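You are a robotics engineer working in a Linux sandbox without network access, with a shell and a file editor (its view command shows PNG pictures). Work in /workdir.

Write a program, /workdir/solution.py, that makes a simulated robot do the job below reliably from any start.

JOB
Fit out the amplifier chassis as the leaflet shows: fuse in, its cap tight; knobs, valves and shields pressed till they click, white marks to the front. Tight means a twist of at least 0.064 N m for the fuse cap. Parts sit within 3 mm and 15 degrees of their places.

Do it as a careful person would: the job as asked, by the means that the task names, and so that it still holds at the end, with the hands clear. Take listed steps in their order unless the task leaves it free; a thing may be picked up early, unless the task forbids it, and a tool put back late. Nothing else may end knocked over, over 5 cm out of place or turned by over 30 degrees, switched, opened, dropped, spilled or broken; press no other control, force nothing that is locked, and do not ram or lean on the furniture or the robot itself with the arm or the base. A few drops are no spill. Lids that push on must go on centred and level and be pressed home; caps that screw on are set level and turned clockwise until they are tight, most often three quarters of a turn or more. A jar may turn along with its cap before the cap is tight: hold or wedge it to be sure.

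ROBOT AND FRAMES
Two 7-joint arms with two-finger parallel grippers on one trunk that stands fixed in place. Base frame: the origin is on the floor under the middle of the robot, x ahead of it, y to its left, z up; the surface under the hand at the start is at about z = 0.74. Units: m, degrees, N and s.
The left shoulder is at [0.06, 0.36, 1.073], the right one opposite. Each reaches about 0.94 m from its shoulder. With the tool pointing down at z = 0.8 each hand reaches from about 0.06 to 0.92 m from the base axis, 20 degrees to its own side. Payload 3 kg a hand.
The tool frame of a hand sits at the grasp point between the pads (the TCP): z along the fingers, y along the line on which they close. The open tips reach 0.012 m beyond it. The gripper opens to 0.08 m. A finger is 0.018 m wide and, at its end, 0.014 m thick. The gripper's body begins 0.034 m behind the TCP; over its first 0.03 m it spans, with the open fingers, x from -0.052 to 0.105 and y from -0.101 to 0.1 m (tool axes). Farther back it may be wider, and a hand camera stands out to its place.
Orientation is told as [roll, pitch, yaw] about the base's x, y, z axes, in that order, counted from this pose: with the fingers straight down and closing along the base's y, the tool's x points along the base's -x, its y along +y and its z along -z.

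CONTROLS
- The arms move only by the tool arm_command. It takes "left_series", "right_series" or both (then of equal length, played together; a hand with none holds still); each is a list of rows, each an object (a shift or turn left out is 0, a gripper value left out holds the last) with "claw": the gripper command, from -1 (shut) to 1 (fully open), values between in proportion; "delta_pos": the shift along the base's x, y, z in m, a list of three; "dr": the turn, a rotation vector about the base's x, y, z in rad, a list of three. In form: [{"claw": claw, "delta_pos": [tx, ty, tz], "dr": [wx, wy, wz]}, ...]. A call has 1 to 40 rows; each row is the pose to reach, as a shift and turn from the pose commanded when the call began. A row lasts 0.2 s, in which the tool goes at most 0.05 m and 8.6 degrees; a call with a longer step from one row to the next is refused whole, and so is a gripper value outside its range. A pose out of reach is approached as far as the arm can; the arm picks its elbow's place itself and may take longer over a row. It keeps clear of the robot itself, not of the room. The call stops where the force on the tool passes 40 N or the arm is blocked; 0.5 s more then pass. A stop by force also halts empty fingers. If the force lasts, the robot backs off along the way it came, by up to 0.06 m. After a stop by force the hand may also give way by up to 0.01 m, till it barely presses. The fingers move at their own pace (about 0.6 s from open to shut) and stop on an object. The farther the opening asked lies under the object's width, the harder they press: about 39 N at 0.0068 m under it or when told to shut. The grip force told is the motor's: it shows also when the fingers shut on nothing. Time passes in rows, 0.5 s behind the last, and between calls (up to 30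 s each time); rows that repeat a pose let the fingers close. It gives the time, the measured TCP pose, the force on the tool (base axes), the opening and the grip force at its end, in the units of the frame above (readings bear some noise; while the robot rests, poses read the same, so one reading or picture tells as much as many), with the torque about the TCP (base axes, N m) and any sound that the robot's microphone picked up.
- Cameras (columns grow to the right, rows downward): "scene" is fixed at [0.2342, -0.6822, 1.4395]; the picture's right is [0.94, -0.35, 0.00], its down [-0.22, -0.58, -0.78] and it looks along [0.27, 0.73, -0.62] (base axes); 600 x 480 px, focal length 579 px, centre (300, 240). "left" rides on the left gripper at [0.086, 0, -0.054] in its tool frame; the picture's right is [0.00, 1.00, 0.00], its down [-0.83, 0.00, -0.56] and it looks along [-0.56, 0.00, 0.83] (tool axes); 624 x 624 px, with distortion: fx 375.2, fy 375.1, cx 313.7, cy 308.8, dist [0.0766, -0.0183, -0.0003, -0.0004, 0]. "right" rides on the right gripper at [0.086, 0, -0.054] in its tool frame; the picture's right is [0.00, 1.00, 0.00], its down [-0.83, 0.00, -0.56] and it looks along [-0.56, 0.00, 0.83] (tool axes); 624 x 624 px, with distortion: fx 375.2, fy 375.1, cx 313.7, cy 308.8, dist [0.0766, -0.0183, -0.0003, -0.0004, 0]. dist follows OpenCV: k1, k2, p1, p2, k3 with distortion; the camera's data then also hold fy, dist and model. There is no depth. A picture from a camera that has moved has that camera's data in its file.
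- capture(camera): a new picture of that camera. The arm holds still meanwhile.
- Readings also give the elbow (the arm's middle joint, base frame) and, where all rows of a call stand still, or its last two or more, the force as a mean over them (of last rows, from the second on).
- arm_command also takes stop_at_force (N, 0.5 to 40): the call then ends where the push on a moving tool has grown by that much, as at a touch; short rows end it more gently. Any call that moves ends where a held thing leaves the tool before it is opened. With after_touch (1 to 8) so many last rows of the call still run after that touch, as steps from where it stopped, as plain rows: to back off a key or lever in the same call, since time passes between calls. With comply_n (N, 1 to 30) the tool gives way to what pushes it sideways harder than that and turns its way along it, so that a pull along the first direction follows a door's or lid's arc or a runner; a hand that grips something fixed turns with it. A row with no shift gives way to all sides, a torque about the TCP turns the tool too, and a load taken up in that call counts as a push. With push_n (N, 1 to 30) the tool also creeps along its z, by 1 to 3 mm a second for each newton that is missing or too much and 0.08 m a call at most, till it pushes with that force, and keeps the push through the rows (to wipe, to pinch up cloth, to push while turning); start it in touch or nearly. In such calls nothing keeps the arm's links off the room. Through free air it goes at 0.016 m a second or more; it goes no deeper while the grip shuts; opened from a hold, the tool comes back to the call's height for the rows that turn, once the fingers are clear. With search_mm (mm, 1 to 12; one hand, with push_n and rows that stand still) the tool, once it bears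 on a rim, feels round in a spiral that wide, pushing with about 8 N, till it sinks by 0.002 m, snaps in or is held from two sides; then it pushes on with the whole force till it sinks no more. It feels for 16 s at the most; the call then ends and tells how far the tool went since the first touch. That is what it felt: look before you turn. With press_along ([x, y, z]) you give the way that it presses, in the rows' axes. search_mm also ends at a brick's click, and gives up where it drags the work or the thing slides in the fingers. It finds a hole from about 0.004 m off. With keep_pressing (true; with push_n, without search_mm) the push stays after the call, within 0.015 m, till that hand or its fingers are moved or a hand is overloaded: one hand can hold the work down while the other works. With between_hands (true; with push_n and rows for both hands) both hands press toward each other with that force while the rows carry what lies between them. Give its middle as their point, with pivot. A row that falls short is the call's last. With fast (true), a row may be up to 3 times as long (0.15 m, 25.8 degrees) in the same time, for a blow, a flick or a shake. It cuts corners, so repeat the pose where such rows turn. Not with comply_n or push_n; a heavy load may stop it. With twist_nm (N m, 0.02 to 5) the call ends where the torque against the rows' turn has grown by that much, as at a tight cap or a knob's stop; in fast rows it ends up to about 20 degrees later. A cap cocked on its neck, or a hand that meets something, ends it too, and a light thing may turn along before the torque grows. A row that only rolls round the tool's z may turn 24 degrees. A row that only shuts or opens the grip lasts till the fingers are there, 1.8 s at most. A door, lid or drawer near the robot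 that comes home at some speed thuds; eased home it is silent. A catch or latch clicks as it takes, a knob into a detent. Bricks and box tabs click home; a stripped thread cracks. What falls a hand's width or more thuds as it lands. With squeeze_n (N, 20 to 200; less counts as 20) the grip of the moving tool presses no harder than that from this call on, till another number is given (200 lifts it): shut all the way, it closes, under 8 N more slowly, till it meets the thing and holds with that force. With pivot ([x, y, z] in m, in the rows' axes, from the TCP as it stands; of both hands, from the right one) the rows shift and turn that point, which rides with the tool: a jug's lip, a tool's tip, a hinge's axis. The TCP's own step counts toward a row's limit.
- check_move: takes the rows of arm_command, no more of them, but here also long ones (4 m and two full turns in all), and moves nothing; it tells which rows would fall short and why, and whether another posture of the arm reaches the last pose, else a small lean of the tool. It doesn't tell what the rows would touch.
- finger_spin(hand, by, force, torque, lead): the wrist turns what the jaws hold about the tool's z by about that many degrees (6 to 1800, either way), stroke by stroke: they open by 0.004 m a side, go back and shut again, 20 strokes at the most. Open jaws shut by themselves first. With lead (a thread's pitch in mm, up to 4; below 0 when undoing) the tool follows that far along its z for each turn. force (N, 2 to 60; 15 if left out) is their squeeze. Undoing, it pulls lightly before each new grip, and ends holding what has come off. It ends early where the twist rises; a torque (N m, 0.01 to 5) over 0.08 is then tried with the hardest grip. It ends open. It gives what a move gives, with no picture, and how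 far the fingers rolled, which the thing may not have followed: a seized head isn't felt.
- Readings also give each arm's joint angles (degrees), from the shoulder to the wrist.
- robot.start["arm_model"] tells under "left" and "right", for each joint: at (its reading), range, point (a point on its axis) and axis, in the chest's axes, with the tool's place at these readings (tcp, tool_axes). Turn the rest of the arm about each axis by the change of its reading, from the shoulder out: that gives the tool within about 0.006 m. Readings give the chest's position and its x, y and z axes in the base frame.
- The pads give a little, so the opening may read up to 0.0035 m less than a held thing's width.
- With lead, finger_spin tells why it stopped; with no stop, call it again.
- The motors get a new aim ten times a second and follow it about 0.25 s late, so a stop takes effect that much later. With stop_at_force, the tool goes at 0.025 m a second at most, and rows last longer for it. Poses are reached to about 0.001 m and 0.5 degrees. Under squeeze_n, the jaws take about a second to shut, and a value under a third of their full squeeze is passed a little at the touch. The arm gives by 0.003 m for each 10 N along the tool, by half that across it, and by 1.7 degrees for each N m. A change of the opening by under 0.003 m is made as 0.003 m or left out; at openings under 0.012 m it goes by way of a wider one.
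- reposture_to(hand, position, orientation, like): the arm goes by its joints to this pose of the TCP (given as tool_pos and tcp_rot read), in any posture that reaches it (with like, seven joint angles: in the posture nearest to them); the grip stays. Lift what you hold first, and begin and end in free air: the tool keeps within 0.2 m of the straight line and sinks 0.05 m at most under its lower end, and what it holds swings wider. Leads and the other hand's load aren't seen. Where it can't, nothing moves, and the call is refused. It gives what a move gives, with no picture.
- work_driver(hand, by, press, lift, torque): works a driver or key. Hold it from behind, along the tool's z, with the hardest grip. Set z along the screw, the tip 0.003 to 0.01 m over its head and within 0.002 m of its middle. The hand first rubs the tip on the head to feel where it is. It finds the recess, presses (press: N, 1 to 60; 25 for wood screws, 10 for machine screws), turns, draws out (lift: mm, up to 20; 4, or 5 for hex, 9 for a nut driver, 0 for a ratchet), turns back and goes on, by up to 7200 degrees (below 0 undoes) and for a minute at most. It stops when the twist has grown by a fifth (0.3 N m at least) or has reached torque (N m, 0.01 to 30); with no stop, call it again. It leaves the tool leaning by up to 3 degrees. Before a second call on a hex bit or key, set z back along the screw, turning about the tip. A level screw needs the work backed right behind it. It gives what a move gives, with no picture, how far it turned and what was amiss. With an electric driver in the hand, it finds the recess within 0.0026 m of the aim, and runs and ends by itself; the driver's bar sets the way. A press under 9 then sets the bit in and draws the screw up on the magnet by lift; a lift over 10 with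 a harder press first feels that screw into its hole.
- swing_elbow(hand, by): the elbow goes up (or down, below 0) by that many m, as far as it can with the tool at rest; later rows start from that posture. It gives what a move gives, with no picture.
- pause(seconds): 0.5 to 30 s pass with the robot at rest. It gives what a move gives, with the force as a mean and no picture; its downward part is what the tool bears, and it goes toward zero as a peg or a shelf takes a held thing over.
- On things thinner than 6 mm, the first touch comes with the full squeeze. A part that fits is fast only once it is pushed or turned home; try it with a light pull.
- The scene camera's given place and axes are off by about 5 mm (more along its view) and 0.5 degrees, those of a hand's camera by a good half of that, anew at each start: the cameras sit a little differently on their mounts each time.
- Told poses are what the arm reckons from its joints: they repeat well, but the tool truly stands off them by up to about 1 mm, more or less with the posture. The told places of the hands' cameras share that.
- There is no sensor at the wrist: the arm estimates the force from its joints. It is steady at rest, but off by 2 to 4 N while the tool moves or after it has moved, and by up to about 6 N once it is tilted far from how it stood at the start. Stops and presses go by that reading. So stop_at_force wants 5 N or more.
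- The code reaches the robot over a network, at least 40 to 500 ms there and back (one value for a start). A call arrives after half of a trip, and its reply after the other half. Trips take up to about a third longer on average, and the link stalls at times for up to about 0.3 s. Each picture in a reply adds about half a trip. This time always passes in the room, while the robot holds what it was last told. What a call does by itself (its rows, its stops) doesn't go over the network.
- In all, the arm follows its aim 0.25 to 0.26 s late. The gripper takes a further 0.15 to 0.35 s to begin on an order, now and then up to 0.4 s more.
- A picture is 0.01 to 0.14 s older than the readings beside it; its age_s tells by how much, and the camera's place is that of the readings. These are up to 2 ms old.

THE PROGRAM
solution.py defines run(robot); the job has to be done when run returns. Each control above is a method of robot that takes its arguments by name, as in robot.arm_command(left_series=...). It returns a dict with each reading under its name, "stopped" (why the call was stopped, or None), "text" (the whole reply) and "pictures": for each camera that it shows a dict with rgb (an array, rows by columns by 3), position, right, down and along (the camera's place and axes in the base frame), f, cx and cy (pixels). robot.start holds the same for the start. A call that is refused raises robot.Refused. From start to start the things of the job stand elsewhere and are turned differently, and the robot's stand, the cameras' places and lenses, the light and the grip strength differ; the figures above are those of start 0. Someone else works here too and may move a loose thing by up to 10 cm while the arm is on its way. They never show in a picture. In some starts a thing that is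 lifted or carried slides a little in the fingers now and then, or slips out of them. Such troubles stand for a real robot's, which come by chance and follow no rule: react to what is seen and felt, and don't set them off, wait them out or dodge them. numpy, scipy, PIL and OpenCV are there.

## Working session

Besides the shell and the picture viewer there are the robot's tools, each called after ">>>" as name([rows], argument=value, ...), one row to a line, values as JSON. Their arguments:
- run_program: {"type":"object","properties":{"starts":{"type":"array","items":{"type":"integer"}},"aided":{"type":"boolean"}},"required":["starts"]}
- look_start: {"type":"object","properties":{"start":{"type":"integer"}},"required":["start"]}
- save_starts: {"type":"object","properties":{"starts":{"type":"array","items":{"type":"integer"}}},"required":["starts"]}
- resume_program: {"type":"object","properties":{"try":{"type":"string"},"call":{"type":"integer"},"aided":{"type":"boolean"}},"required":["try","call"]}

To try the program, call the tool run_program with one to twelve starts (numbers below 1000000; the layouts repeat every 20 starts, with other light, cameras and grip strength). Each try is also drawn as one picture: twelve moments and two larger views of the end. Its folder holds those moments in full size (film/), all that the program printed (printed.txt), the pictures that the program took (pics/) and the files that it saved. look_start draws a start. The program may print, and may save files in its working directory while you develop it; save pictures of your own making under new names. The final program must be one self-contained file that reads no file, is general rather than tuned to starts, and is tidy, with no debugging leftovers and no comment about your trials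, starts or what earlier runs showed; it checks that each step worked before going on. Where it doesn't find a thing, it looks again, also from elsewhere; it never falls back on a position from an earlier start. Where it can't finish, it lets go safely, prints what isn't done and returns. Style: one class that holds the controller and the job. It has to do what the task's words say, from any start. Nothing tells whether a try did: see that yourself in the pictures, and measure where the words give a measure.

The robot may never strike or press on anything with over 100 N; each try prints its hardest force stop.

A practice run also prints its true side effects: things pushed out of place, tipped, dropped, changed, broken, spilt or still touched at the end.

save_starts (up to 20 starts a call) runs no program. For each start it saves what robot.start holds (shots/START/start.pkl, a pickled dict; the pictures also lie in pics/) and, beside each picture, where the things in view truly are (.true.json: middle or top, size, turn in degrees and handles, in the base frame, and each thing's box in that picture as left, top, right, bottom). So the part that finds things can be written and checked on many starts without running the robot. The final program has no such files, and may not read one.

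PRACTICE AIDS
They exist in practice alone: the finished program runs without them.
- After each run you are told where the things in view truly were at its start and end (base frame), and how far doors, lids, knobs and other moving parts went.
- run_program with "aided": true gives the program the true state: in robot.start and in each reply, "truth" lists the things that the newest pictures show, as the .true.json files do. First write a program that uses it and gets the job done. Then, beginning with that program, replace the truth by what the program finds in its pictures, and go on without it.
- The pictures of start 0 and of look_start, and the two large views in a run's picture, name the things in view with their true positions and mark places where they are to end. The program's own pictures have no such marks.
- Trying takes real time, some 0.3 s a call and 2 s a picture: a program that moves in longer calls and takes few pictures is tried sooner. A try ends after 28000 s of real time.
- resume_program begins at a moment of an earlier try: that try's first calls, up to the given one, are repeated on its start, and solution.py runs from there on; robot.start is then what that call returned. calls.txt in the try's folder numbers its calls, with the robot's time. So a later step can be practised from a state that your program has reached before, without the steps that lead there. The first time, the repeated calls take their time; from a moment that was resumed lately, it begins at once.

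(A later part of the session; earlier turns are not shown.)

>>> resume_program(try="044_start256", call=362)

```text
start 256: the program ran to its end; ended at 637 s after 3 calls; force stops 0; side effects: none; picture: runs/045_start256/film.png
truly, at the start (base frame, m): long fuse middle [0.365, -0.385, 0.765], turned -90.0 degrees; black pointer knob middle [0.35, 0.01, 0.757], turned -90.0 degrees; black pointer knob middle [0.35, -0.16, 0.757], turned -55.0 degrees; black pointer knob middle [0.35, -0.047, 0.757], turned -120.0 degrees; red pointer knob middle [0.364, -0.12, 0.757], turned -96.0 degrees; small valve middle [0.36, 0.145, 0.779], turned -90.0 degrees; valve shield middle [0.364, 0.234, 0.764], turned -40.0 degrees; small valve middle [0.42, 0.145, 0.779], turned -120.0 degrees; valve shield middle [0.42, 0.22, 0.779], turned -90.0 degrees; small valve middle [0.48, 0.145, 0.779], turned -75.0 degrees; valve shield middle [0.48, 0.22, 0.779], turned -90.0 degrees; power valve middle [0.505, -0.308, 0.8], turned -70.0 degrees; power valve middle [0.435, -0.308, 0.8], turned -90.0 degrees; rectifier valve middle [0.365, -0.308, 0.792], turned -125.0 degrees; fuse cap middle [0.278, -0.301, 0.75], turned -95.0 degrees; amplifier chassis middle [0.49, -0.08, 0.806], turned -90.0 degrees
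truly, at the end (base frame, m): black pointer knob middle [0.435, 0.03, 0.813], turned -90.0 degrees; black pointer knob middle [0.435, -0.025, 0.813], turned -90.0 degrees; red pointer knob middle [0.435, -0.135, 0.813], turned -90.0 degrees; valve shield middle [0.375, 0.019, 0.779], turned -105.0 degrees; small valve middle [0.484, 0.029, 0.83], turned -91.0 degrees; valve shield middle [0.484, -0.026, 0.832], turned -90.0 degrees; power valve middle [0.505, -0.308, 0.8], turned -70.0 degrees; power valve middle [0.435, -0.308, 0.8], turned -90.0 degrees; rectifier valve middle [0.365, -0.308, 0.792], turned -125.0 degrees
truly, parts that move: teal mailer right inner wall turns from 90 (shut) to 0 (open) degrees: 0 at the start, 0 to 0 on the way, 0 at the end
[-53.3, 92.2, 95.8, 163.2, -123.1, 105.4, 103.2] [  0.376  -0.091   0.928   0.    -39.1     0.2  ] [ 0.43 -0.09  1.15]
-> [-67.4, 59.1, 130.4, 143.6, -80.1, 83.7, 89.4] ['time_s: 631.9']
[-67.4, 59.1, 130.4, 143.6, -80.1, 83.7, 89.4] [  0.426  -0.091   1.15    0.    -39.1     0.2  ] [ 0.4 -0.5  1.1]
-> [-23.1, -33.6, 0.7, 146.8, 0.4, 66.7, -22.4] ['time_s: 636.5']
```

```bash
cd /workdir && ls dev | head -60 && cat dev/build.sh && wc -l dev/see.py dev/act.py dev/debug.py
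```

```text
act.py
act_014.py
act_024.py
act_028.py
act_030.py
act_034.py
act_037.py
act_038.py
act_040.py
aided1.py
ba0.pkl
ba1.pkl
ba2.pkl
base.py
build.sh
c1.py
c2.py
c3.py
c4.py
cal.pkl
cal13.pkl
cam.py
core.py
cr.py
crop.py
d1.py
d2.py
data.py
debug.py
dim_cap.pkl
dim_fuse.pkl
dim_knob.pkl
dim_power.pkl
dim_rect.pkl
dim_shield.pkl
dim_small.pkl
dims.py
drops.py
drops2.py
em.py
en.py
fit.py
fk.py
fs.py
h1.py
h2.py
held.pkl
ik.py
ik2.py
ik3.py
k1.py
kn.py
lg.py
ly.py
m1.py
mc.py
mkheld.py
model.py
mont.py
p1.py
cd /workdir; cat dev/see.py dev/act.py > dev/core.py
if [ "$1" = final ]; then cp dev/core.py solution.py; else cat dev/core.py dev/debug.py $@ > solution.py; fi
python -m pyflakes dev/core.py 2>/dev/null; python -c "
import ast;ast.parse(open('solution.py').read())
import sys; sys.path.insert(0,'dev'); import core; print(len(core.BODY),len(core.FINGER))"
  568 dev/see.py
  741 dev/act.py
  141 dev/debug.py
 1450 total
```

```bash
cd /workdir && sed -n 1,520p dev/act.py
```

```text
STEPS = [(name, place) for name, kind in KINDS.items() for place in kind.places]
SHOULDERS = {"left": np.array([0.06, 0.36, 1.073]), "right": np.array([0.06, -0.36, 1.073])}
PARKED = {"left": np.array([0.40, 0.50, 1.10, 0, 0, 0]), "right": np.array([0.40, -0.50, 1.10, 0, 0, 0])}
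LEAFLET = [block((0.15 + 0.025 * k, 0.45), (-0.45, 0.45), (TABLE, 0.80 + 0.055 * k)) for k in range(5)]
RISE = np.array([0, 0, 1.0, 0, 0, 0])
YAWS = np.arange(-260, 261, 10.0)
POSTURE = [0, 0, 0, 120, 0, 60, 0]
TIP_GAP = 0.0008  # on top of the finest map's margin
LEAD = 0.0015  # of the fuse cap's thread
TIGHT = 0.1  # N m; above the twist asked for, as its reading is rough


def shell(*spans, step=0.007):
    points = block(*[np.linspace(a, b, int((b - a) / step) + 2) for a, b in spans])
    return points[((points == points.min(0)) | (points == points.max(0))).any(1) & (points[:, 2] > points[:, 2].min())]


BODY = np.vstack([shell((-0.02, 0.02), (-0.102, 0.102), (-0.075, -0.034)), shell((-0.052, -0.02), (-0.03, 0.03), (-0.082, -0.045)),
                  shell((0.078, 0.111), (-0.016, 0.016), (-0.083, -0.049)), shell((0.02, 0.08), (-0.008, 0.008), (-0.1, -0.07)),
                  lathe([(0.046, z) for z in (-0.107, -0.15, -0.2, -0.25)], 24)])
FINGER = shell((-0.01, 0.01), (0, 0.014), (-0.034, 0.012), step=0.005)
FINGER[:, 1] *= np.interp(FINGER[:, 2], (-0.022, 0.012), (1.86, 1))


def fingers(opening):
    finger = FINGER + (0, opening / 2, 0)
    return np.vstack([finger, finger * (1, -1, 1)])


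def matrix(poses):
    """The tool's frames at poses given as position, roll, pitch and yaw."""
    poses = np.asarray(poses, float)
    frames = np.tile(np.eye(4), (*poses.shape[:-1], 1, 1))
    frames[..., :3, :3] = Rotation.from_euler("xyz", poses[..., 3:], degrees=True).as_matrix() * (-1, 1, -1)
    frames[..., :3, 3] = poses[..., :3]
    return frames


def strain(hand, poses):
    """How awkward each pose is for the arm; infinite beyond its reach."""
    along = matrix(poses)[..., :3, 2]
    arm = poses[..., :3] - 0.207 * along - SHOULDERS[hand]
    span = np.hypot((arm * along).sum(-1), np.linalg.norm(np.cross(arm, along), axis=-1) - 0.088)
    fold = np.linalg.norm(arm[..., :2], axis=-1)
    twist = np.abs((heading(arm) - poses[..., 5]) * (1 if hand == "right" else -1) + 45)
    cost = 20 * np.maximum(span - 0.62, 0) + 20 * np.maximum(0.33 - fold, 0) + np.maximum(twist - 130, 0) / 30 + np.abs(poses[..., 5]) / 180
    return np.where((span < 0.712) & (fold > 0.25) & (arm[..., 0] > 0.13) & (twist < 160), cost, np.inf)


def clearance(poses, points, tops):
    """How far the lowest of these points of the hand stays above the map at each pose."""
    points = carry(matrix(poses), points)
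    return (points[..., 2] - level(tops, points)).min(-1)


def hardship(hand, poses, opening, maps):
    """The strain and pitch of each pose, plus a cost for coming near the obstacles in the maps (of growing margin)."""
    cost = strain(hand, poses) + np.abs(poses[:, 4]) / 25 + (poses[:, 4] / 30) ** 2
    possible = np.isfinite(cost)
    if possible.any():
        points = carry(matrix(poses[possible]), np.vstack([BODY, fingers(opening)]))
        for tops, penalty in zip(maps, (np.inf, 1.5, 1)):
            cost[possible] += np.where((points[..., 2] < level(tops, points)).any(1), penalty, 0)
    return cost


def gripped(tool, pose):
    """The part's pose in the tool's frame, centred between the pads as they force it to be."""
    grip = np.linalg.inv(tool) @ pose
    along = grip[:3, 2] * (1, 0, 1) / np.linalg.norm(grip[[0, 2], 2])
    across = np.cross(along, grip[:3, 0])
    across /= np.linalg.norm(across)
    grip[:3] = np.c_[np.cross(across, along), across, along, grip[:3, 3] * (1, 0, 1)]
    return grip


def lean(grip, way="standing"):
    """The tool's pitch at which the part stands upright, or lies level."""
    pitch = np.degrees(np.arctan2(grip[0, 2], -grip[2, 2]))
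    return pitch - (way == "lying") * np.copysign(90, pitch)


def placing(grip, foot, pitch, yaws):
    """The tool's poses that put the held part's foot there."""
    poses = np.array([(0, 0, 0, 0, pitch, yaw) for yaw in yaws], float)
    poses[:, :3] = foot - (matrix(poses) @ grip)[:, :3, 3]
    return poses


def resting(kind, grip, spot, way, yaws, tops):
    """The tool's poses that set the held part down on this spot, raised as far as the fingertips need; only those that leave it room."""
    prone = way == "lying"
    poses = placing(grip @ upright(prone * kind.length / 2 * UP), spot + prone * kind.radius * UP, lean(grip, way), yaws)
    poses = poses[clearance(poses, carry(grip, kind.hull), tops) > -0.005]
    poses[:, 2] += np.clip(TIP_GAP - clearance(poses, fingers(kind.width), tops), 0, 0.008)
    return poses


def grasp_choices(part, pitches):
    """Rows of the tool's pitch, its yaw, and its shift from the usual grip: along a lying part, or to the side of a standing one."""
    if attitude(part.pose) == "lying":
        choices = block(pitches, heading(part.pose[:3, 2]) + np.arange(-360, 361, 180), -part.kind.length * np.arange(4) / 4)
    else:
        choices = block(pitches, YAWS, (0, -0.005, 0.005))
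    return choices[(choices[:, 2] == 0) | (np.abs(choices[:, 0]) <= 10)]


def grasps(part, choices, tops):
    """The tool's poses that straddle the part, raised as far as the hand needs, and the risks of their shallow or shifted grips."""
    kind, way, (pitch, yaw, shift) = part.kind, attitude(part.pose), choices.T
    point = carry(part.pose, [(kind.length - kind.grip if way == "inverted" else kind.grip) * UP])
    along = part.pose[:3, 2] if way == "lying" else np.c_[np.cos(np.radians(yaw)), np.sin(np.radians(yaw)), 0 * yaw]
    poses = np.c_[point + shift[:, None] * along, 0 * pitch, pitch, yaw]
    lift = np.maximum(TIP_GAP - clearance(poses, np.vstack([BODY, fingers(kind.width), fingers(kind.width + 0.014)]), tops), 0)
    poses[:, 2] += lift
    if way != "lying":
        return poses, np.where(lift < 0.005, 200 * lift + 300 * np.abs(shift), np.inf)
    depth = 0.012 * np.cos(np.radians(pitch)) + 0.01 * np.abs(np.sin(np.radians(pitch))) - lift
    least = np.where(np.abs(pitch) > 5, min(kind.radius - 0.0045, 0.005), -0.0025)
    return poses, np.where(depth > least, 300 * np.maximum(0.005 - depth, 0) + np.abs(shift / kind.length + 0.25) * (np.abs(pitch) <= 10), np.inf)


def gap(part, other):
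    """The room between two parts, seen from above."""
    return np.linalg.norm((solid(part)[:, None] - solid(other))[..., :2], axis=-1).min()


def mark_yaw(grip, front):
    """The tool's yaw at which the upright part's white mark points along front."""
    return wrap(heading(front) - heading((matrix((0, 0, 0, 0, lean(grip), 0)) @ grip)[:3, 0]))


class Fitter:
    """Fits out the amplifier chassis with two arms, guided by the hands' cameras."""

    def __init__(self, robot):
        self.robot, self.state = robot, robot.start
        self.aim = {hand: np.r_[self.state[hand + "_tool_pos"], self.state[hand + "_tcp_rot"]] for hand in SHOULDERS}
        self.opening = dict.fromkeys(SHOULDERS, 0.08)
        self.lens = {hand: np.zeros(6) for hand in SHOULDERS}
        self.grips_seen = dict.fromkeys(SHOULDERS, 0)
        self.offset = np.zeros(6)  # from the tool's reading to its place as the last picture has it
        self.bench = self.chassis = None
        self.loose, self.fitted, self.mirages, self.barred = [], [], [], []
        self.held = self.grip = None
        self.clicked = False

    # What stands where

    def fixed(self):
        return [carry(self.bench, piece) for piece in BENCH] + [carry(self.chassis, piece) for piece in [CASE] + FITTINGS]

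    def others(self, *parts):
        return [other for other in self.loose + self.fitted if all(other is not part for part in (self.held, *parts))]

    def obstacles(self, *absent):
        return self.fixed() + [carry(self.bench, piece) for piece in LEAFLET] + [solid(other) for other in self.others(*absent)]

    def maps(self, *absent):
        return [relief(self.obstacles(*absent), margin) for margin in (0.002, 0.005, 0.009)]

    def missing(self):
        return [name for name, kind in KINDS.items() for _ in kind.places[sum(part.name == name for part in self.loose + self.fitted):]]

    def forget(self, part):
        self.loose = [other for other in self.loose if other is not part]

    def miss(self, part):
        """Notes that the part wasn't to be had where it seemed to be, so that it is looked for anew."""
        self.forget(part)
        self.mirages.append(part)

    def seat(self, place, height):
        return carry(self.chassis, [(*place, height)])[0]

    def front(self):
        return -self.chassis[:3, 0]

    # Moving

    def measured(self, hand):
        pose = np.r_[self.state[hand + "_tool_pos"], self.state[hand + "_tcp_rot"]]
        pose[5] = self.aim[hand][5] + wrap(pose[5] - self.aim[hand][5])
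        return pose

    def width(self, hand):
        return self.state[hand + "_gripper_width"]

    def holding(self, hand):
        return self.width(hand) > self.held.kind.width / 2

    def path(self, start, goals, step, turn=8.0):
        poses = []
        for goal in goals:
            count = int(max(np.linalg.norm(goal[:3] - start[:3]) / step, np.linalg.norm(goal[3:] - start[3:]) / turn)) + 1
            poses += list(np.linspace(start, goal, count + 1)[1:])
            start = goal
        return poses

    def rows(self, hand, poses):
        turns = Rotation.from_matrix(matrix(poses)[:, :3, :3] @ matrix(self.aim[hand])[:3, :3].T).as_rotvec()
        for last, turn in zip(turns, turns[1:]):
            if np.linalg.norm(turn - last) > np.pi:  # the turn goes on beyond a half
                turn *= 1 - 2 * np.pi / np.linalg.norm(turn)
        return [{"delta_pos": (pose[:3] - self.aim[hand][:3]).tolist(), "dr": turn.tolist()} for pose, turn in zip(poses, turns)]

    def send(self, hand, poses, opening=None, **options):
        """Plays the poses as one call, and tells whether the hand got to the last."""
        rows = self.rows(hand, poses)
        if opening is not None:
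            self.opening[hand] = min(opening, 0.08)
            rows = [dict(row, claw=self.opening[hand] / 0.04 - 1) for row in rows]
        self.state = self.robot.arm_command(**{hand + "_series": rows}, **options)
        self.clicked |= "snap" in self.state["text"]
        self.aim[hand] = poses[-1].copy()
        error = self.measured(hand) - poses[-1]
        arrived = not self.state["stopped"] and np.linalg.norm(error[:3]) < 0.003 and np.abs(error[3:]).max() < 2
        if not arrived or "push_n" in options:
            self.aim[hand] += error
        return arrived

    def move(self, hand, *goals, step=0.045, **options):
        poses = self.path(self.aim[hand], goals, step)
        return all(self.send(hand, poses[k:k + 40], **options) for k in range(0, len(poses), 40))

    def hold(self, hand, rows=1, **options):
        return self.send(hand, [self.aim[hand]] * rows, **options)

    def rise(self, hand, by=0.04):
        goal = self.measured(hand) + by * RISE
        return any(self.move(hand, goal, step=0.02) for _ in range(2))

    def route(self, hand, start, goal):
        """Up, across above everything in the way, and down."""
        points = np.vstack([BODY, fingers(self.opening[hand]), fingers(0.08)] + ([carry(self.grip, self.held.kind.hull)] if self.held else []))
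        flat = np.array([start] + self.path(start, [goal], 0.012, 4)) * (1 - RISE)
        height = 0.003 - clearance(flat, points, np.maximum(relief(self.obstacles(), 0.012), PLATE + 0.024)).min()
        return [flat[0] + max(height, start[2]) * RISE, flat[-1] + max(height, goal[2]) * RISE, goal]

    def reposture(self, hand, pose, like):
        try:
            self.state = self.robot.reposture_to(hand=hand, position=pose[:3].tolist(), orientation=pose[3:].tolist(), like=like)
        except self.robot.Refused:
            return False
        self.aim[hand] = pose.copy()
        return True

    def park(self, hand):
        """Takes the hand out of the way and the arm back to its plain posture, from which it drifts; tells whether either had to move."""
        away = np.linalg.norm((self.aim[hand] - PARKED[hand])[:3]) > 0.03
        stuck = away and not self.move(hand, *self.route(hand, self.aim[hand], PARKED[hand]))
        joints = self.state[hand + "_joint angles"]
        if stuck:  # the hand swings wide in a big change of posture, so a small one lifts it first
            for ahead in (0.05, 0.15, -0.05):
                if self.aim[hand][2] < 1.05:
                    self.reposture(hand, self.aim[hand] * (1 - RISE) + (ahead, 0, 1.15, 0, 0, 0), joints)
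        if stuck or np.abs(joints)[[2, 4]].max() > 20:
            return self.reposture(hand, PARKED[hand], POSTURE)
        return away

    def make_room(self, hand):
        self.park("left" if hand == "right" else "right")

    def travel(self, hand, goal, opening=None):
        self.make_room(hand)
        for _ in range(2):
            up, across, down = self.route(hand, self.aim[hand], goal)
            if opening is None:
                arrived = self.move(hand, up, across, down)
            else:
                arrived = (up[2] - self.aim[hand][2] < 0.002 or self.move(hand, up)) and self.move(hand, across, down, opening=opening)
            if arrived or "out of reach" not in self.state["text"] or not self.park(hand):
                break
        return arrived

    def reachable(self, hand, goals):
        self.make_room(hand)
        try:
            verdict = self.robot.check_move(**{hand + "_series": self.rows(hand, self.path(self.aim[hand], goals, 0.2, 40))})
        except self.robot.Refused:
            return False
        return "every row is in reach" in verdict["text"]

    # Looking

    def picture(self, hand, subject=None):
        """A new picture, with the fingers blanked out, and also the parts in front of the subject under the hand."""
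        view = make_view(self.robot.capture(camera=hand)["pictures"][hand], self.width(hand))
        mask_fingers(mounted(view, self.lens[hand]))
        self.offset = np.r_[view.tool[:3, 3] - self.measured(hand)[:3], 0, 0, 0]
        view.ground = relief(self.fixed())
        classify(view, self.chassis)
        if subject:
            near = np.linalg.norm((view.tool[:3, 3] - view.eye)[:2]) - 0.015
            view.free *= uncovered(view, [solid(part) for part in self.others(subject) if np.linalg.norm((part.pose[:3, 3] - view.eye)[:2]) < near], 3)
        return view

    def look(self, hand, eye, pitch, yaw=0, subject=None):
        """A picture from this place, or from as near it as the arm gets."""
        pose = np.array([0, 0, 0, 0, pitch, yaw], float)
        pose[:3] = eye - (matrix(pose) @ MOUNT)[:3, 3]
        for _ in range(40):
            if np.isinf(strain(hand, pose)):
                easier = (SHOULDERS[hand] - pose[:3])[:2] + (0.45, 0)
                pose[:2] += 0.005 * easier / np.linalg.norm(easier)
        self.travel(hand, pose, opening=None if self.held else 0.08)
        return self.picture(hand, subject)

    def survey(self, hand, x=-0.16, ys=(0.33, 0.18, 0.03), pitch=15):
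        side = 1 if hand == "left" else -1
        return [self.look(hand, carry(self.bench, [(x, side * y, 1.05)])[0], pitch, heading(self.bench[:3, 0])) for y in ys]

    def locate(self, hand, view, frame=None, reach=0.005):
        """Brings the chassis' frame in line with the ticks in this picture, and tells whether it shows any."""
        frame, _, ticks = calibrate([view], self.chassis if frame is None else frame, self.lens[hand], 1, reach)
        if ticks >= 2:
            for part in self.fitted:
                part.pose = frame @ np.linalg.inv(self.chassis) @ part.pose
            self.chassis = frame
        return ticks >= 2

    def relocate(self, hand):
        """Finds the chassis anew from above."""
        view = self.look(hand, self.seat((-0.16, 0), 1.08), 5)
        return self.locate(hand, view, find_chassis([view])[0], 0.012)

    def get_bearings(self):
        """Finds the chassis, calibrates both hands' cameras on it and lists the parts."""
        views = [make_view(self.state["pictures"][hand], 0.08) for hand in SHOULDERS]
        self.chassis, score = find_chassis(views)
        for hand, shoulder in SHOULDERS.items():
            self.bench = self.chassis
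            if score < 0.6:
                views.append(self.look(hand, (0.38, shoulder[1] / 2, 1.22), 5))
                self.chassis, score = find_chassis(views)
        views = []
        for hand in SHOULDERS:
            mine = self.calibrate_camera(hand)
            if not mine:
                return False
            views += mine
        for view in views:
            view.ground = relief(self.fixed())
            classify(view, self.chassis)
        self.take_stock(views)
        return True

    def calibrate_camera(self, hand):
        """Fits the camera's seat on its mount to pictures of the chassis from several sides, and returns these."""
        side = 1 if hand == "left" else -1
        for attempt in range(3):
            self.bench = self.chassis
            views = self.survey(hand, x=-0.16 - 0.04 * attempt)
            frame, score = find_chassis(views)
            if score > 0.6:
                self.chassis = self.bench = frame
            for yaw in (-80 * side, 30 * side):
                views.append(self.look(hand, self.seat((-0.03, 0.02 + 0.02 * side), 0.98) - 0.1 * upright(UP, yaw)[:3, 0], -5, yaw))
            frame, lens, ticks = calibrate(views, self.chassis, self.lens[hand], 0, 0.012)
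            if ticks >= 15:
                self.chassis, self.bench, self.lens[hand] = frame, frame, lens
                return [mounted(view, lens) for view in views]
        return []

    def take_stock(self, views):
        """Checks the loose parts against the pictures, and looks in them for those that are missing."""
        self.loose = [part for part in self.loose if observe(views, part, 2) > LIKELY]
        mirages = [a for a in self.mirages if sum(np.linalg.norm(middle(a.kind, a.pose) - middle(b.kind, b.pose)) < 0.015 for b in self.mirages) > 2]
        for anywhere in (False, True):
            covered = [carry(self.chassis, piece) for piece in FITTINGS + PRINT] + [solid(part) for part in self.loose + self.fitted + mirages]
            found = detect(masked(views, covered), self.missing(), views[0].ground, self.bench, anywhere)
            for part in found:
                observe(views, part, 1)
            self.loose += found

    def search(self, name):
        """The next loose part of this kind; looks again, also from elsewhere, if one is missing."""
        for stands in ([{}], [dict(x=-0.26, ys=(0.36, 0.12), pitch=20), dict(x=0.0, ys=(0.36, 0.12), pitch=25)]):
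            if name in self.missing():
                self.take_stock([view for hand in SHOULDERS for stand in stands for view in self.survey(hand, **stand)])
        parts = [part for part in self.loose if part.name == name]
        return max(parts, key=lambda part: (part.pose[2, 3] > PLATE - 0.005, attitude(part.pose) == "standing", -part.pose[0, 3]), default=None)

    # Planning

    def trouble(self, hand, poses, opening, maps):
        """The hardship of each pose; infinite near those that the hand has failed to reach."""
        cost = hardship(hand, poses, opening, maps)
        for other, pose in self.barred:
            cost[(other == hand) & (np.abs(poses - pose) < (0.01, 0.01, 0.01, 1, 8, 15)).all(1)] = np.inf
        return cost

    def stations(self, part):
        """Free level spots on the board and the chassis to set a part down on."""
        solids = self.obstacles(part)
        spots = carry(self.bench, block(np.arange(-0.165, 0.09, 0.005), np.arange(-0.33, 0.33, 0.005), [0]))
        spots[:, 2] = level(relief(solids), spots)
        around = level(relief(solids, 0.001), spots[:, None] + lathe([(r, 0) for r in (0.008, 0.016, part.kind.radius + 0.008)]))
        spots = spots[(np.ptp(around, axis=1) < 0.001) & (np.abs(spots[:, 2:] - (BOARD, PLATE)).min(1) < 0.001)]
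        cramped = level(relief(solids, 0.045), spots) > spots[:, 2] + 0.055
        spots, chosen = spots[np.argsort(cramped + np.linalg.norm((spots - self.seat((-0.16, 0), 0))[:, :2], axis=1))], []
        while len(spots) and len(chosen) < 12:
            chosen.append(spots[0])
            spots = spots[np.linalg.norm(spots - spots[0], axis=1) > 0.06]
        return np.array(chosen)

    def transfers(self, part, way, maps, place=None):
        """The ways to take the part and put it into its seat at this place, or else down on a station, standing or lying; the easiest first."""
        kind, found = part.kind, []
        feet = [self.seat(place, kind.release)] if place else self.stations(part)
        choices = grasp_choices(part, (0, -5, -10, -20, -30, 15) if place else np.arange(-50, 56, 5))
        takes, risks = grasps(part, choices, maps[0])
        grips = [gripped(tool, part.pose) for tool in matrix(takes)]
        pitches = np.array([lean(grip, way) for grip in grips])
        usable = np.flatnonzero((np.abs(pitches) < 58) & np.isfinite(risks))
        for hand in SHOULDERS:
            costs = risks[usable] + self.trouble(hand, takes[usable], kind.width + 0.014, maps)
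            ranks = np.argsort(costs + np.abs(pitches[usable]) / 15)[:min(np.isfinite(costs).sum(), 200 if place else 12)]
            for cost, k in zip(costs[ranks], usable[ranks]):
                grip, yaws = grips[k], YAWS if place else YAWS[::2]
                if place and kind.marked:
                    yaws = mark_yaw(grip, self.front()) + np.array([-360, 0, 360])
                    cost += 8 * np.clip(0.6 - grip[0, 0], 0, 0.25)  # the camera is to see the mark
                for foot in feet:
                    puts = placing(grip, foot, pitches[k], yaws) if place else resting(kind, grip, foot, way, yaws, maps[0])
                    totals = cost + self.trouble(hand, puts, kind.width + 0.008, maps) + np.abs(puts[:, 5] - takes[k, 5]) / (60 if place and not kind.marked else 360)
                    found += [Item(cost=total, part=part, hand=hand, choice=choices[k], take=takes[k], put=put, grip=grip, way=way, final=bool(place))
                              for total, put in zip(totals, puts) if total < np.inf]
        return sorted(found, key=lambda transfer: transfer.cost)

    def first_transfer(self, part, place, maps, stops):
        """The easiest transfer that leads to the seat by way of so many stops on the bench; an inverted part gets one more."""
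        if not stops:
            return next(iter(self.transfers(part, "standing", maps, place)), None) if attitude(part.pose) == "standing" else None
        for way in ("standing", "lying")[:stops]:
            tried = []
            for transfer in self.transfers(part, way, maps):
                pose = matrix(transfer.put) @ transfer.grip
                turn = pose[:3, 2 if way == "lying" else 0] * (way == "lying" or part.kind.marked)
                alike = [spot for spot, other in tried if np.linalg.norm(turn - other) < 0.5]
                if len(tried) < 16 and len(alike) < (3 if turn.any() else 10) and all(np.linalg.norm(pose[:3, 3] - spot) > 0.03 for spot in alike):
                    tried.append((pose[:3, 3], turn))
                    if self.first_transfer(Item(name=part.name, kind=part.kind, pose=pose), place, maps, stops - (attitude(part.pose) != "inverted")):
                        return transfer
        return None

    def moves(self, part, *absent):
        """The transfers that put the part elsewhere on the bench, were these other parts not there."""
        return self.transfers(part, "standing" if attitude(part.pose) == "standing" else "lying", self.maps(part, *absent))

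    def clearing(self, part):
        """The easiest transfer that takes a loose neighbour out of the hand's way to this part."""
        near = sorted((other for other in self.loose if other is not part and gap(part, other) < 0.11), key=lambda other: gap(part, other))
        for group in (group for count in (1, 2, 3) for group in combinations(near, count)):
            if self.moves(part, *group):
                for transfer in (transfer for other in group for transfer in self.moves(other)):
                    if gap(part, Item(kind=transfer.part.kind, pose=matrix(transfer.put) @ transfer.grip)) > 0.11:
                        return transfer
        return None

    def plan(self, part, place):
        """The next transfer on the part's way to its seat, checked against the arm's reach."""
        for hand in SHOULDERS:
            if np.abs(self.state[hand + "_joint angles"])[[0, 2]].max() > 100:
                self.park(hand)
        maps = self.maps(part)
        for stops in range(4):
            for _ in range(8):
                transfer = self.first_transfer(part, place, maps, stops) if stops < 3 else self.clearing(part)
                if not transfer:
                    break
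                hand = transfer.hand
                way = [pose + height * RISE for pose in (transfer.take, transfer.put) for height in (0.1, 0, 0.08)] + [PARKED[hand]]
                if self.reachable(hand, way) or self.park(hand) and self.reachable(hand, way):
                    return transfer
                self.barred.append((hand, transfer.put if self.reachable(hand, way[:2]) else transfer.take))
        return None

    def stance(self, hand, point, reach, opening, span, part):
        """The easiest pose with the tool's axis on this point, this far beyond the TCP, that leaves room for so many steps clockwise."""
        maps, options = self.maps(part), []
        for pitch in (0, -5, -10, -20, -30):
            poses = placing(upright(reach * UP), point, pitch, YAWS)
            costs = np.convolve(hardship(hand, poses, opening, maps) + np.abs(YAWS - self.aim[hand][5]) / 180, np.ones(span + 1), "valid")
            options += zip(costs, poses[span:])
        cost, pose = min(options, key=lambda option: option[0])
        return pose - self.offset if cost < np.inf else None

    # Handling

    def approach(self, part, transfer):
        """Goes down over the part under the camera's eye, and tells whether it rests as planned."""
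        hand, kind, planned, views = transfer.hand, part.kind, part.pose, []
        for height, slack in ((0.10, 0.012), (0.035, 0.004)):
            before = middle(kind, part.pose)
            pose = transfer.take + height * RISE + np.r_[before - middle(kind, planned), 0, 0, 0]
            if not (self.move(hand, pose, step=0.01, stop_at_force=10) if views else self.travel(hand, pose, kind.width + 0.014)):
                self.barred.append((hand, transfer.take))
                return False
            views.append(self.picture(hand, part))
            if observe(views[-1:], part, 250 * slack) < LIKELY or np.linalg.norm(middle(kind, part.pose) - before) > slack:
                self.miss(part)
                return False
        observe(views, part, 1)
        turn = (part.pose[:3, :3] * planned[:3, :3]).sum(0)[0 if kind.marked and attitude(planned) == "standing" else 2]
        return np.linalg.norm(middle(kind, part.pose) - middle(kind, planned)) < 0.005 and turn > 0.99

    def take(self, part, transfer):
        """Grips the part, and measures how it sits in the fingers and how these sit before the camera."""
        hand, kind, prone = transfer.hand, part.kind, attitude(part.pose) == "lying"
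        choices = grasp_choices(part, transfer.choice[:1])
        choice = choices[np.abs((choices - transfer.choice) * (1, 1, 1000)).sum(1).argmin()]
        pose = grasps(part, choice[None], self.maps(part)[0])[0][0]
        pose[2] = min(pose[2], transfer.take[2] + 0.002) - prone * max(0.006 - kind.radius, 0)
        pose -= self.offset
        self.move(hand, pose + 0.03 * RISE, pose, step=0.01, stop_at_force=10)
        if np.linalg.norm((self.measured(hand) - pose)[:3]) > 0.003:
            self.barred.append((hand, transfer.take))
```

```bash
cd /workdir && sed -n 520,745p dev/act.py
```

```text
            self.barred.append((hand, transfer.take))
            self.rise(hand)
            self.forget(part)
            return False
        self.hold(hand, opening=0.0)
        self.held, self.grip = part, gripped(matrix(self.measured(hand) + self.offset), part.pose)
        if not max(kind.width - 0.004, kind.width / 2) < self.width(hand) < (2 * kind.radius + 0.004 if prone else kind.width + 0.0015):
            self.barred.append((hand, transfer.take))
            self.let_go(hand)
            self.miss(part)
            return False
        view = self.picture(hand, part)
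        pivot = (view.tool[:3, 3] - part.pose[:3, 3]) @ part.pose[:3, 2]
        pose = refine([view], kind, view.tool @ self.grip, (0.7, 0.7, 0.3 * prone, 0, prone, 0, 3), FINE, pivot, jaw_axes(view), faces=False)
        self.grip = gripped(view.tool, pose)
        self.grips_seen[hand] += 1
        self.lens[hand][0] -= (carry(pose, [pivot * UP])[0] - view.tool[:3, 3]) @ view.tool[:3, 1] / self.grips_seen[hand]
        return True

    def let_go(self, hand):
        """Opens the fingers and lifts them clear; a part that has left them before is struck off the list."""
        part = self.held
        if self.holding(hand):
            part.pose = matrix(self.measured(hand) + self.offset) @ self.grip
        else:
            self.forget(part)
        self.hold(hand, opening=max(self.width(hand), part.kind.width) + 0.008)
        self.held = self.grip = None
        self.rise(hand)

    def check_grip(self, hand):
        """Looks at the held part, which may have slipped in the fingers; returns the picture, or None if the part is gone."""
        if not self.holding(hand):
            return None
        view = self.picture(hand, self.held)
        self.grip = gripped(view.tool, find_held(view, self.held.kind, view.tool @ self.grip))
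        return view

    def foot_height(self, hand):
        return (matrix(self.measured(hand) + self.offset) @ self.grip)[2, 3]

    def set_down(self, hand, put, way):
        """Puts the held part down on the bench, till it touches."""
        part, foot, slant = self.held, (matrix(put) @ self.grip)[:3, 3], lean(self.grip)
        if self.travel(hand, put + 0.02 * RISE) and self.check_grip(hand):
            if abs(lean(self.grip) - slant) > 8:
                return self.lay_aside(hand)
            if way == "standing":
                foot[2] = level(relief(self.fixed()), foot)
                put = placing(self.grip, foot, lean(self.grip), [put[5]])[0] - self.offset
        if self.holding(hand) and self.move(hand, put + 0.012 * RISE):
            for force in (6, 7, 9):  # the force reading is rough, so a touch counts only near the bench
                if self.measured(hand)[2] > put[2] + 0.003:
                    self.move(hand, put - 0.002 * RISE, step=0.002, stop_at_force=force)
        self.let_go(hand)
        if way == "standing":
            part.pose = upright(np.r_[part.pose[:2, 3], foot[2]], heading(part.pose[:3, 0]))

    def lay_aside(self, hand):
        """Puts the held part on the handiest free spot, standing if the hand has room for that."""
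        kind, maps, stations, options = self.held.kind, self.maps(), self.stations(self.held), []
        for way, penalty in (("standing", 0), ("lying", 5)):
            puts = np.vstack([resting(kind, self.grip, spot, way, YAWS, maps[0]) for spot in stations])
            costs = penalty + self.trouble(hand, puts, kind.width + 0.008, maps) + np.abs(puts[:, 5] - self.aim[hand][5]) / 180
            options += [(cost, put, way) for cost, put in zip(costs, puts)]
        self.set_down(hand, *min(options, key=lambda option: option[0])[1:])

    def lined_up(self, place, yaw):
        """The pose in which the held part stands in its seat, its mark to the front if the hand has room for that; None if it has none."""
        kind, tops = self.held.kind, relief(self.obstacles(), 0.001)
        yaws = [yaw + wrap(mark_yaw(self.grip, self.front()) - yaw) * kind.marked, yaw]
        poses = placing(self.grip, self.seat(place, kind.release), lean(self.grip), yaws)
        return next(iter(poses[clearance(poses, np.vstack([BODY, fingers(kind.width + 0.008)]), tops) > 0] - self.offset), None)

    def enter(self, hand, place, yaw):
        """Lines the held part up over its seat and feels it in, as far as it goes without force."""
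        kind = self.held.kind
        hover = (level(relief(self.obstacles()), self.seat(place, 0)) + 0.014 - kind.release) * RISE
        for looks in range(4):
            pose = self.lined_up(place, yaw)
            if pose is None:
                return False
            if looks == 3 or looks and np.linalg.norm((pose + hover - self.aim[hand]) / (0.0015, 0.0015, 0.003, 2, 2, 6)) < 1:
                break
            view = (self.move if looks else self.travel)(hand, pose + hover) and self.check_grip(hand)
            if not view:
                return False
            if not self.locate(hand, view) and not looks:
                self.relocate(hand)
                pose = self.lined_up(place, yaw)
                if pose is None or not self.travel(hand, pose + hover):
                    return False
        self.clicked = False
        self.move(hand, pose + hover, pose, step=0.002, stop_at_force=6)
        for options in (dict(rows=5, push_n=14 if self.held.name == "small valve" else 8), dict(rows=3, push_n=10, search_mm=5)):
            if self.holding(hand) and self.foot_height(hand) > kind.rim - 0.003:
                self.hold(hand, press_along=[0, 0, -1], **options)
        astray = np.linalg.norm((self.measured(hand) - pose)[:2]) > 0.007 or self.foot_height(hand) < kind.home - 0.005
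        entered = self.holding(hand) and self.foot_height(hand) < kind.rim - 0.003 and not astray
        if not entered:
            self.rise(hand, 0.02)
        return entered

    def seated(self, hand, part, place, height, least=LIKELY):
        """Looks whether the released part stands on its place, its foot no higher than this, with its mark to the front."""
        kind, ahead = part.kind, heading(-self.front())
        if kind.marked and abs(wrap(self.aim[hand][5] - ahead)) > 45 or np.linalg.norm((self.aim[hand][:3] - self.seat(place, 0))[:2]) > 0.03:
            view = self.look(hand, self.seat(place, height + kind.length + 0.115) + 0.11 * self.front(), 0, ahead, part)
        else:
            view = self.picture(hand, part)
        self.locate(hand, view)
        poses = np.array([upright(self.seat(place, z), heading(part.pose[:3, 0])) for z in np.arange(kind.home - 0.001, kind.rim + 0.004, 0.001)])
        pose = refine([view], kind, poses[quality([view], kind, poses, paint=False).argmax()], (0.3, 0.3, 0.5, 0.3, 0.3, 0, 0), FINE, paint=False, faces=False)
        if kind.marked:
            pose = refine([view], kind, find_mark([view], kind, pose, 0.3), (0.3, 0.3, 0.3, 0.3, 0.3, 0, 3), FINE[3:], faces=False)
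        part.pose = upright(self.seat(place, pose[2, 3]), heading(pose[:3, 0]))
        if quality([view], kind, part.pose[None])[0] < least:
            return False
        self.loose = [other for other in self.loose if other is not part] + [part]
        return pose[2, 3] < height + 0.0023 and abs(wrap(heading(pose[:3, 0]) - heading(self.front()))) * kind.marked < 9

    def press(self, hand, part, place):
        """Pushes on the part's top with the shut fingertips till it clicks."""
        pose = self.stance(hand, self.seat(place, part.kind.release + part.kind.length), 0.013, 0.0, 0, part)
        if pose is None:
            return False
        for force in (28, 36):
            if not self.clicked and self.travel(hand, pose + 0.018 * RISE, opening=0.0) and self.move(hand, pose + 0.004 * RISE):
                self.move(hand, pose - 0.022 * RISE, step=0.0012, stop_at_force=force)
                self.rise(hand, 0.02)
        part.pose = upright(self.seat(place, part.kind.home if self.clicked else part.kind.release), heading(part.pose[:3, 0]))
        return self.clicked

    def twist(self, hand, start, turn, opening):
        """Turns the cap clockwise in one stroke; tells the twist that it bore at the end, which falls away as the fingers open."""
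        if not self.move(hand, start, step=0.02):
            return 0.0
        self.hold(hand, opening=0.0)
        self.move(hand, start - (0, 0, turn / 60000, 0, 0, turn))
        borne = self.state[hand + "_wrist_torque"][2]
        self.hold(hand, opening=opening)
        return borne - self.state[hand + "_wrist_torque"][2]

    def tighten(self, hand, part, place):
        """Screws the cap down its thread, then turns on until it has withstood three strokes with more than the twist asked for."""
        kind, withstood = part.kind, 0
        opening = kind.width + 0.009
        start = self.stance(hand, self.seat(place, kind.home + kind.grip), 0, opening, 6, part)
        if start is None or not self.travel(hand, start + 0.03 * RISE, opening):
            return False
        for _ in range(round(6 * (kind.release - kind.home) / LEAD)):
            self.twist(hand, start, 60, opening)
        for turn in (60, 5, 45, 30) * 5:
            if withstood < 3:
                withstood += self.twist(hand, start, turn, opening) > TIGHT
        self.rise(hand)
        return withstood == 3 and self.seated(hand, part, place, kind.home)

    def carry_over(self, transfer, place):
        """Does one transfer, and tells whether it has left the part in its seat."""
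        hand, part = transfer.hand, transfer.part
        if not (self.approach(part, transfer) and self.take(part, transfer)):
            return False
        if not transfer.final:
            self.set_down(hand, transfer.put, transfer.way)
            return False
        entered = any(self.holding(hand) and self.enter(hand, place, transfer.put[5]) for _ in range(3))
        if self.holding(hand) and not entered:
            self.lay_aside(hand)
            return False
        self.let_go(hand)
        return entered and part.name == "shield" or self.seated(hand, part, place, part.kind.release, LIKELY if entered else SURE)

    def fit(self, name, place):
        """Brings a part of this kind to its place and makes it fast; after a mishap it starts over from where the part is."""
        self.mirages, self.barred = [], []
        for _ in range(14):
            part = self.search(name)
            if not part:
                break
            transfer = self.plan(part, place)
            if not transfer:
                self.miss(part)
            elif self.carry_over(transfer, place) and (name in ("fuse", "fuse cap") or self.press(transfer.hand, part, place)):
                fast = name != "fuse cap" or any(self.tighten(transfer.hand, part, place) for _ in range(3))
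                self.forget(part)
                self.fitted.append(part)
                return fast
        return False

    def empty_hands(self):
        for hand in SHOULDERS:
            if self.held and self.opening[hand] == 0 and self.holding(hand):
                self.lay_aside(hand)
        self.held = None

    def inspect(self):
        """Lifts the hands clear, and names the fitted parts that a last look doesn't show on their places."""
        views, unseen = [self.look("left", self.seat((-0.17, 0), 1.12), 0)], []
        self.locate("left", views[0])
        outermost = {place: part for (_, place), part in zip(STEPS, self.fitted)}
        for part in outermost.values():
            if quality(views, part.kind, part.pose[None], hidden=SURE)[0] < LIKELY:
                unseen.append(part.name)
            views = masked(views, [solid(part)])
        return unseen

    def run(self):
        steps = list(STEPS)
        try:
            if self.get_bearings():
                while steps and self.fit(*steps[0]):
                    del steps[0]
        except self.robot.Refused as refusal:
            print("The robot refused a move:", refusal)
        self.empty_hands()
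        undone = self.inspect() + [name for name, _ in steps]
        print("Not fitted: " + ", ".join(undone) if undone else "All parts are fitted.")


def run(robot):
    Fitter(robot).run()
```

```bash
cd /workdir && sh dev/build.sh && wc -l solution.py
```

```text
1125 168
1450 solution.py
```

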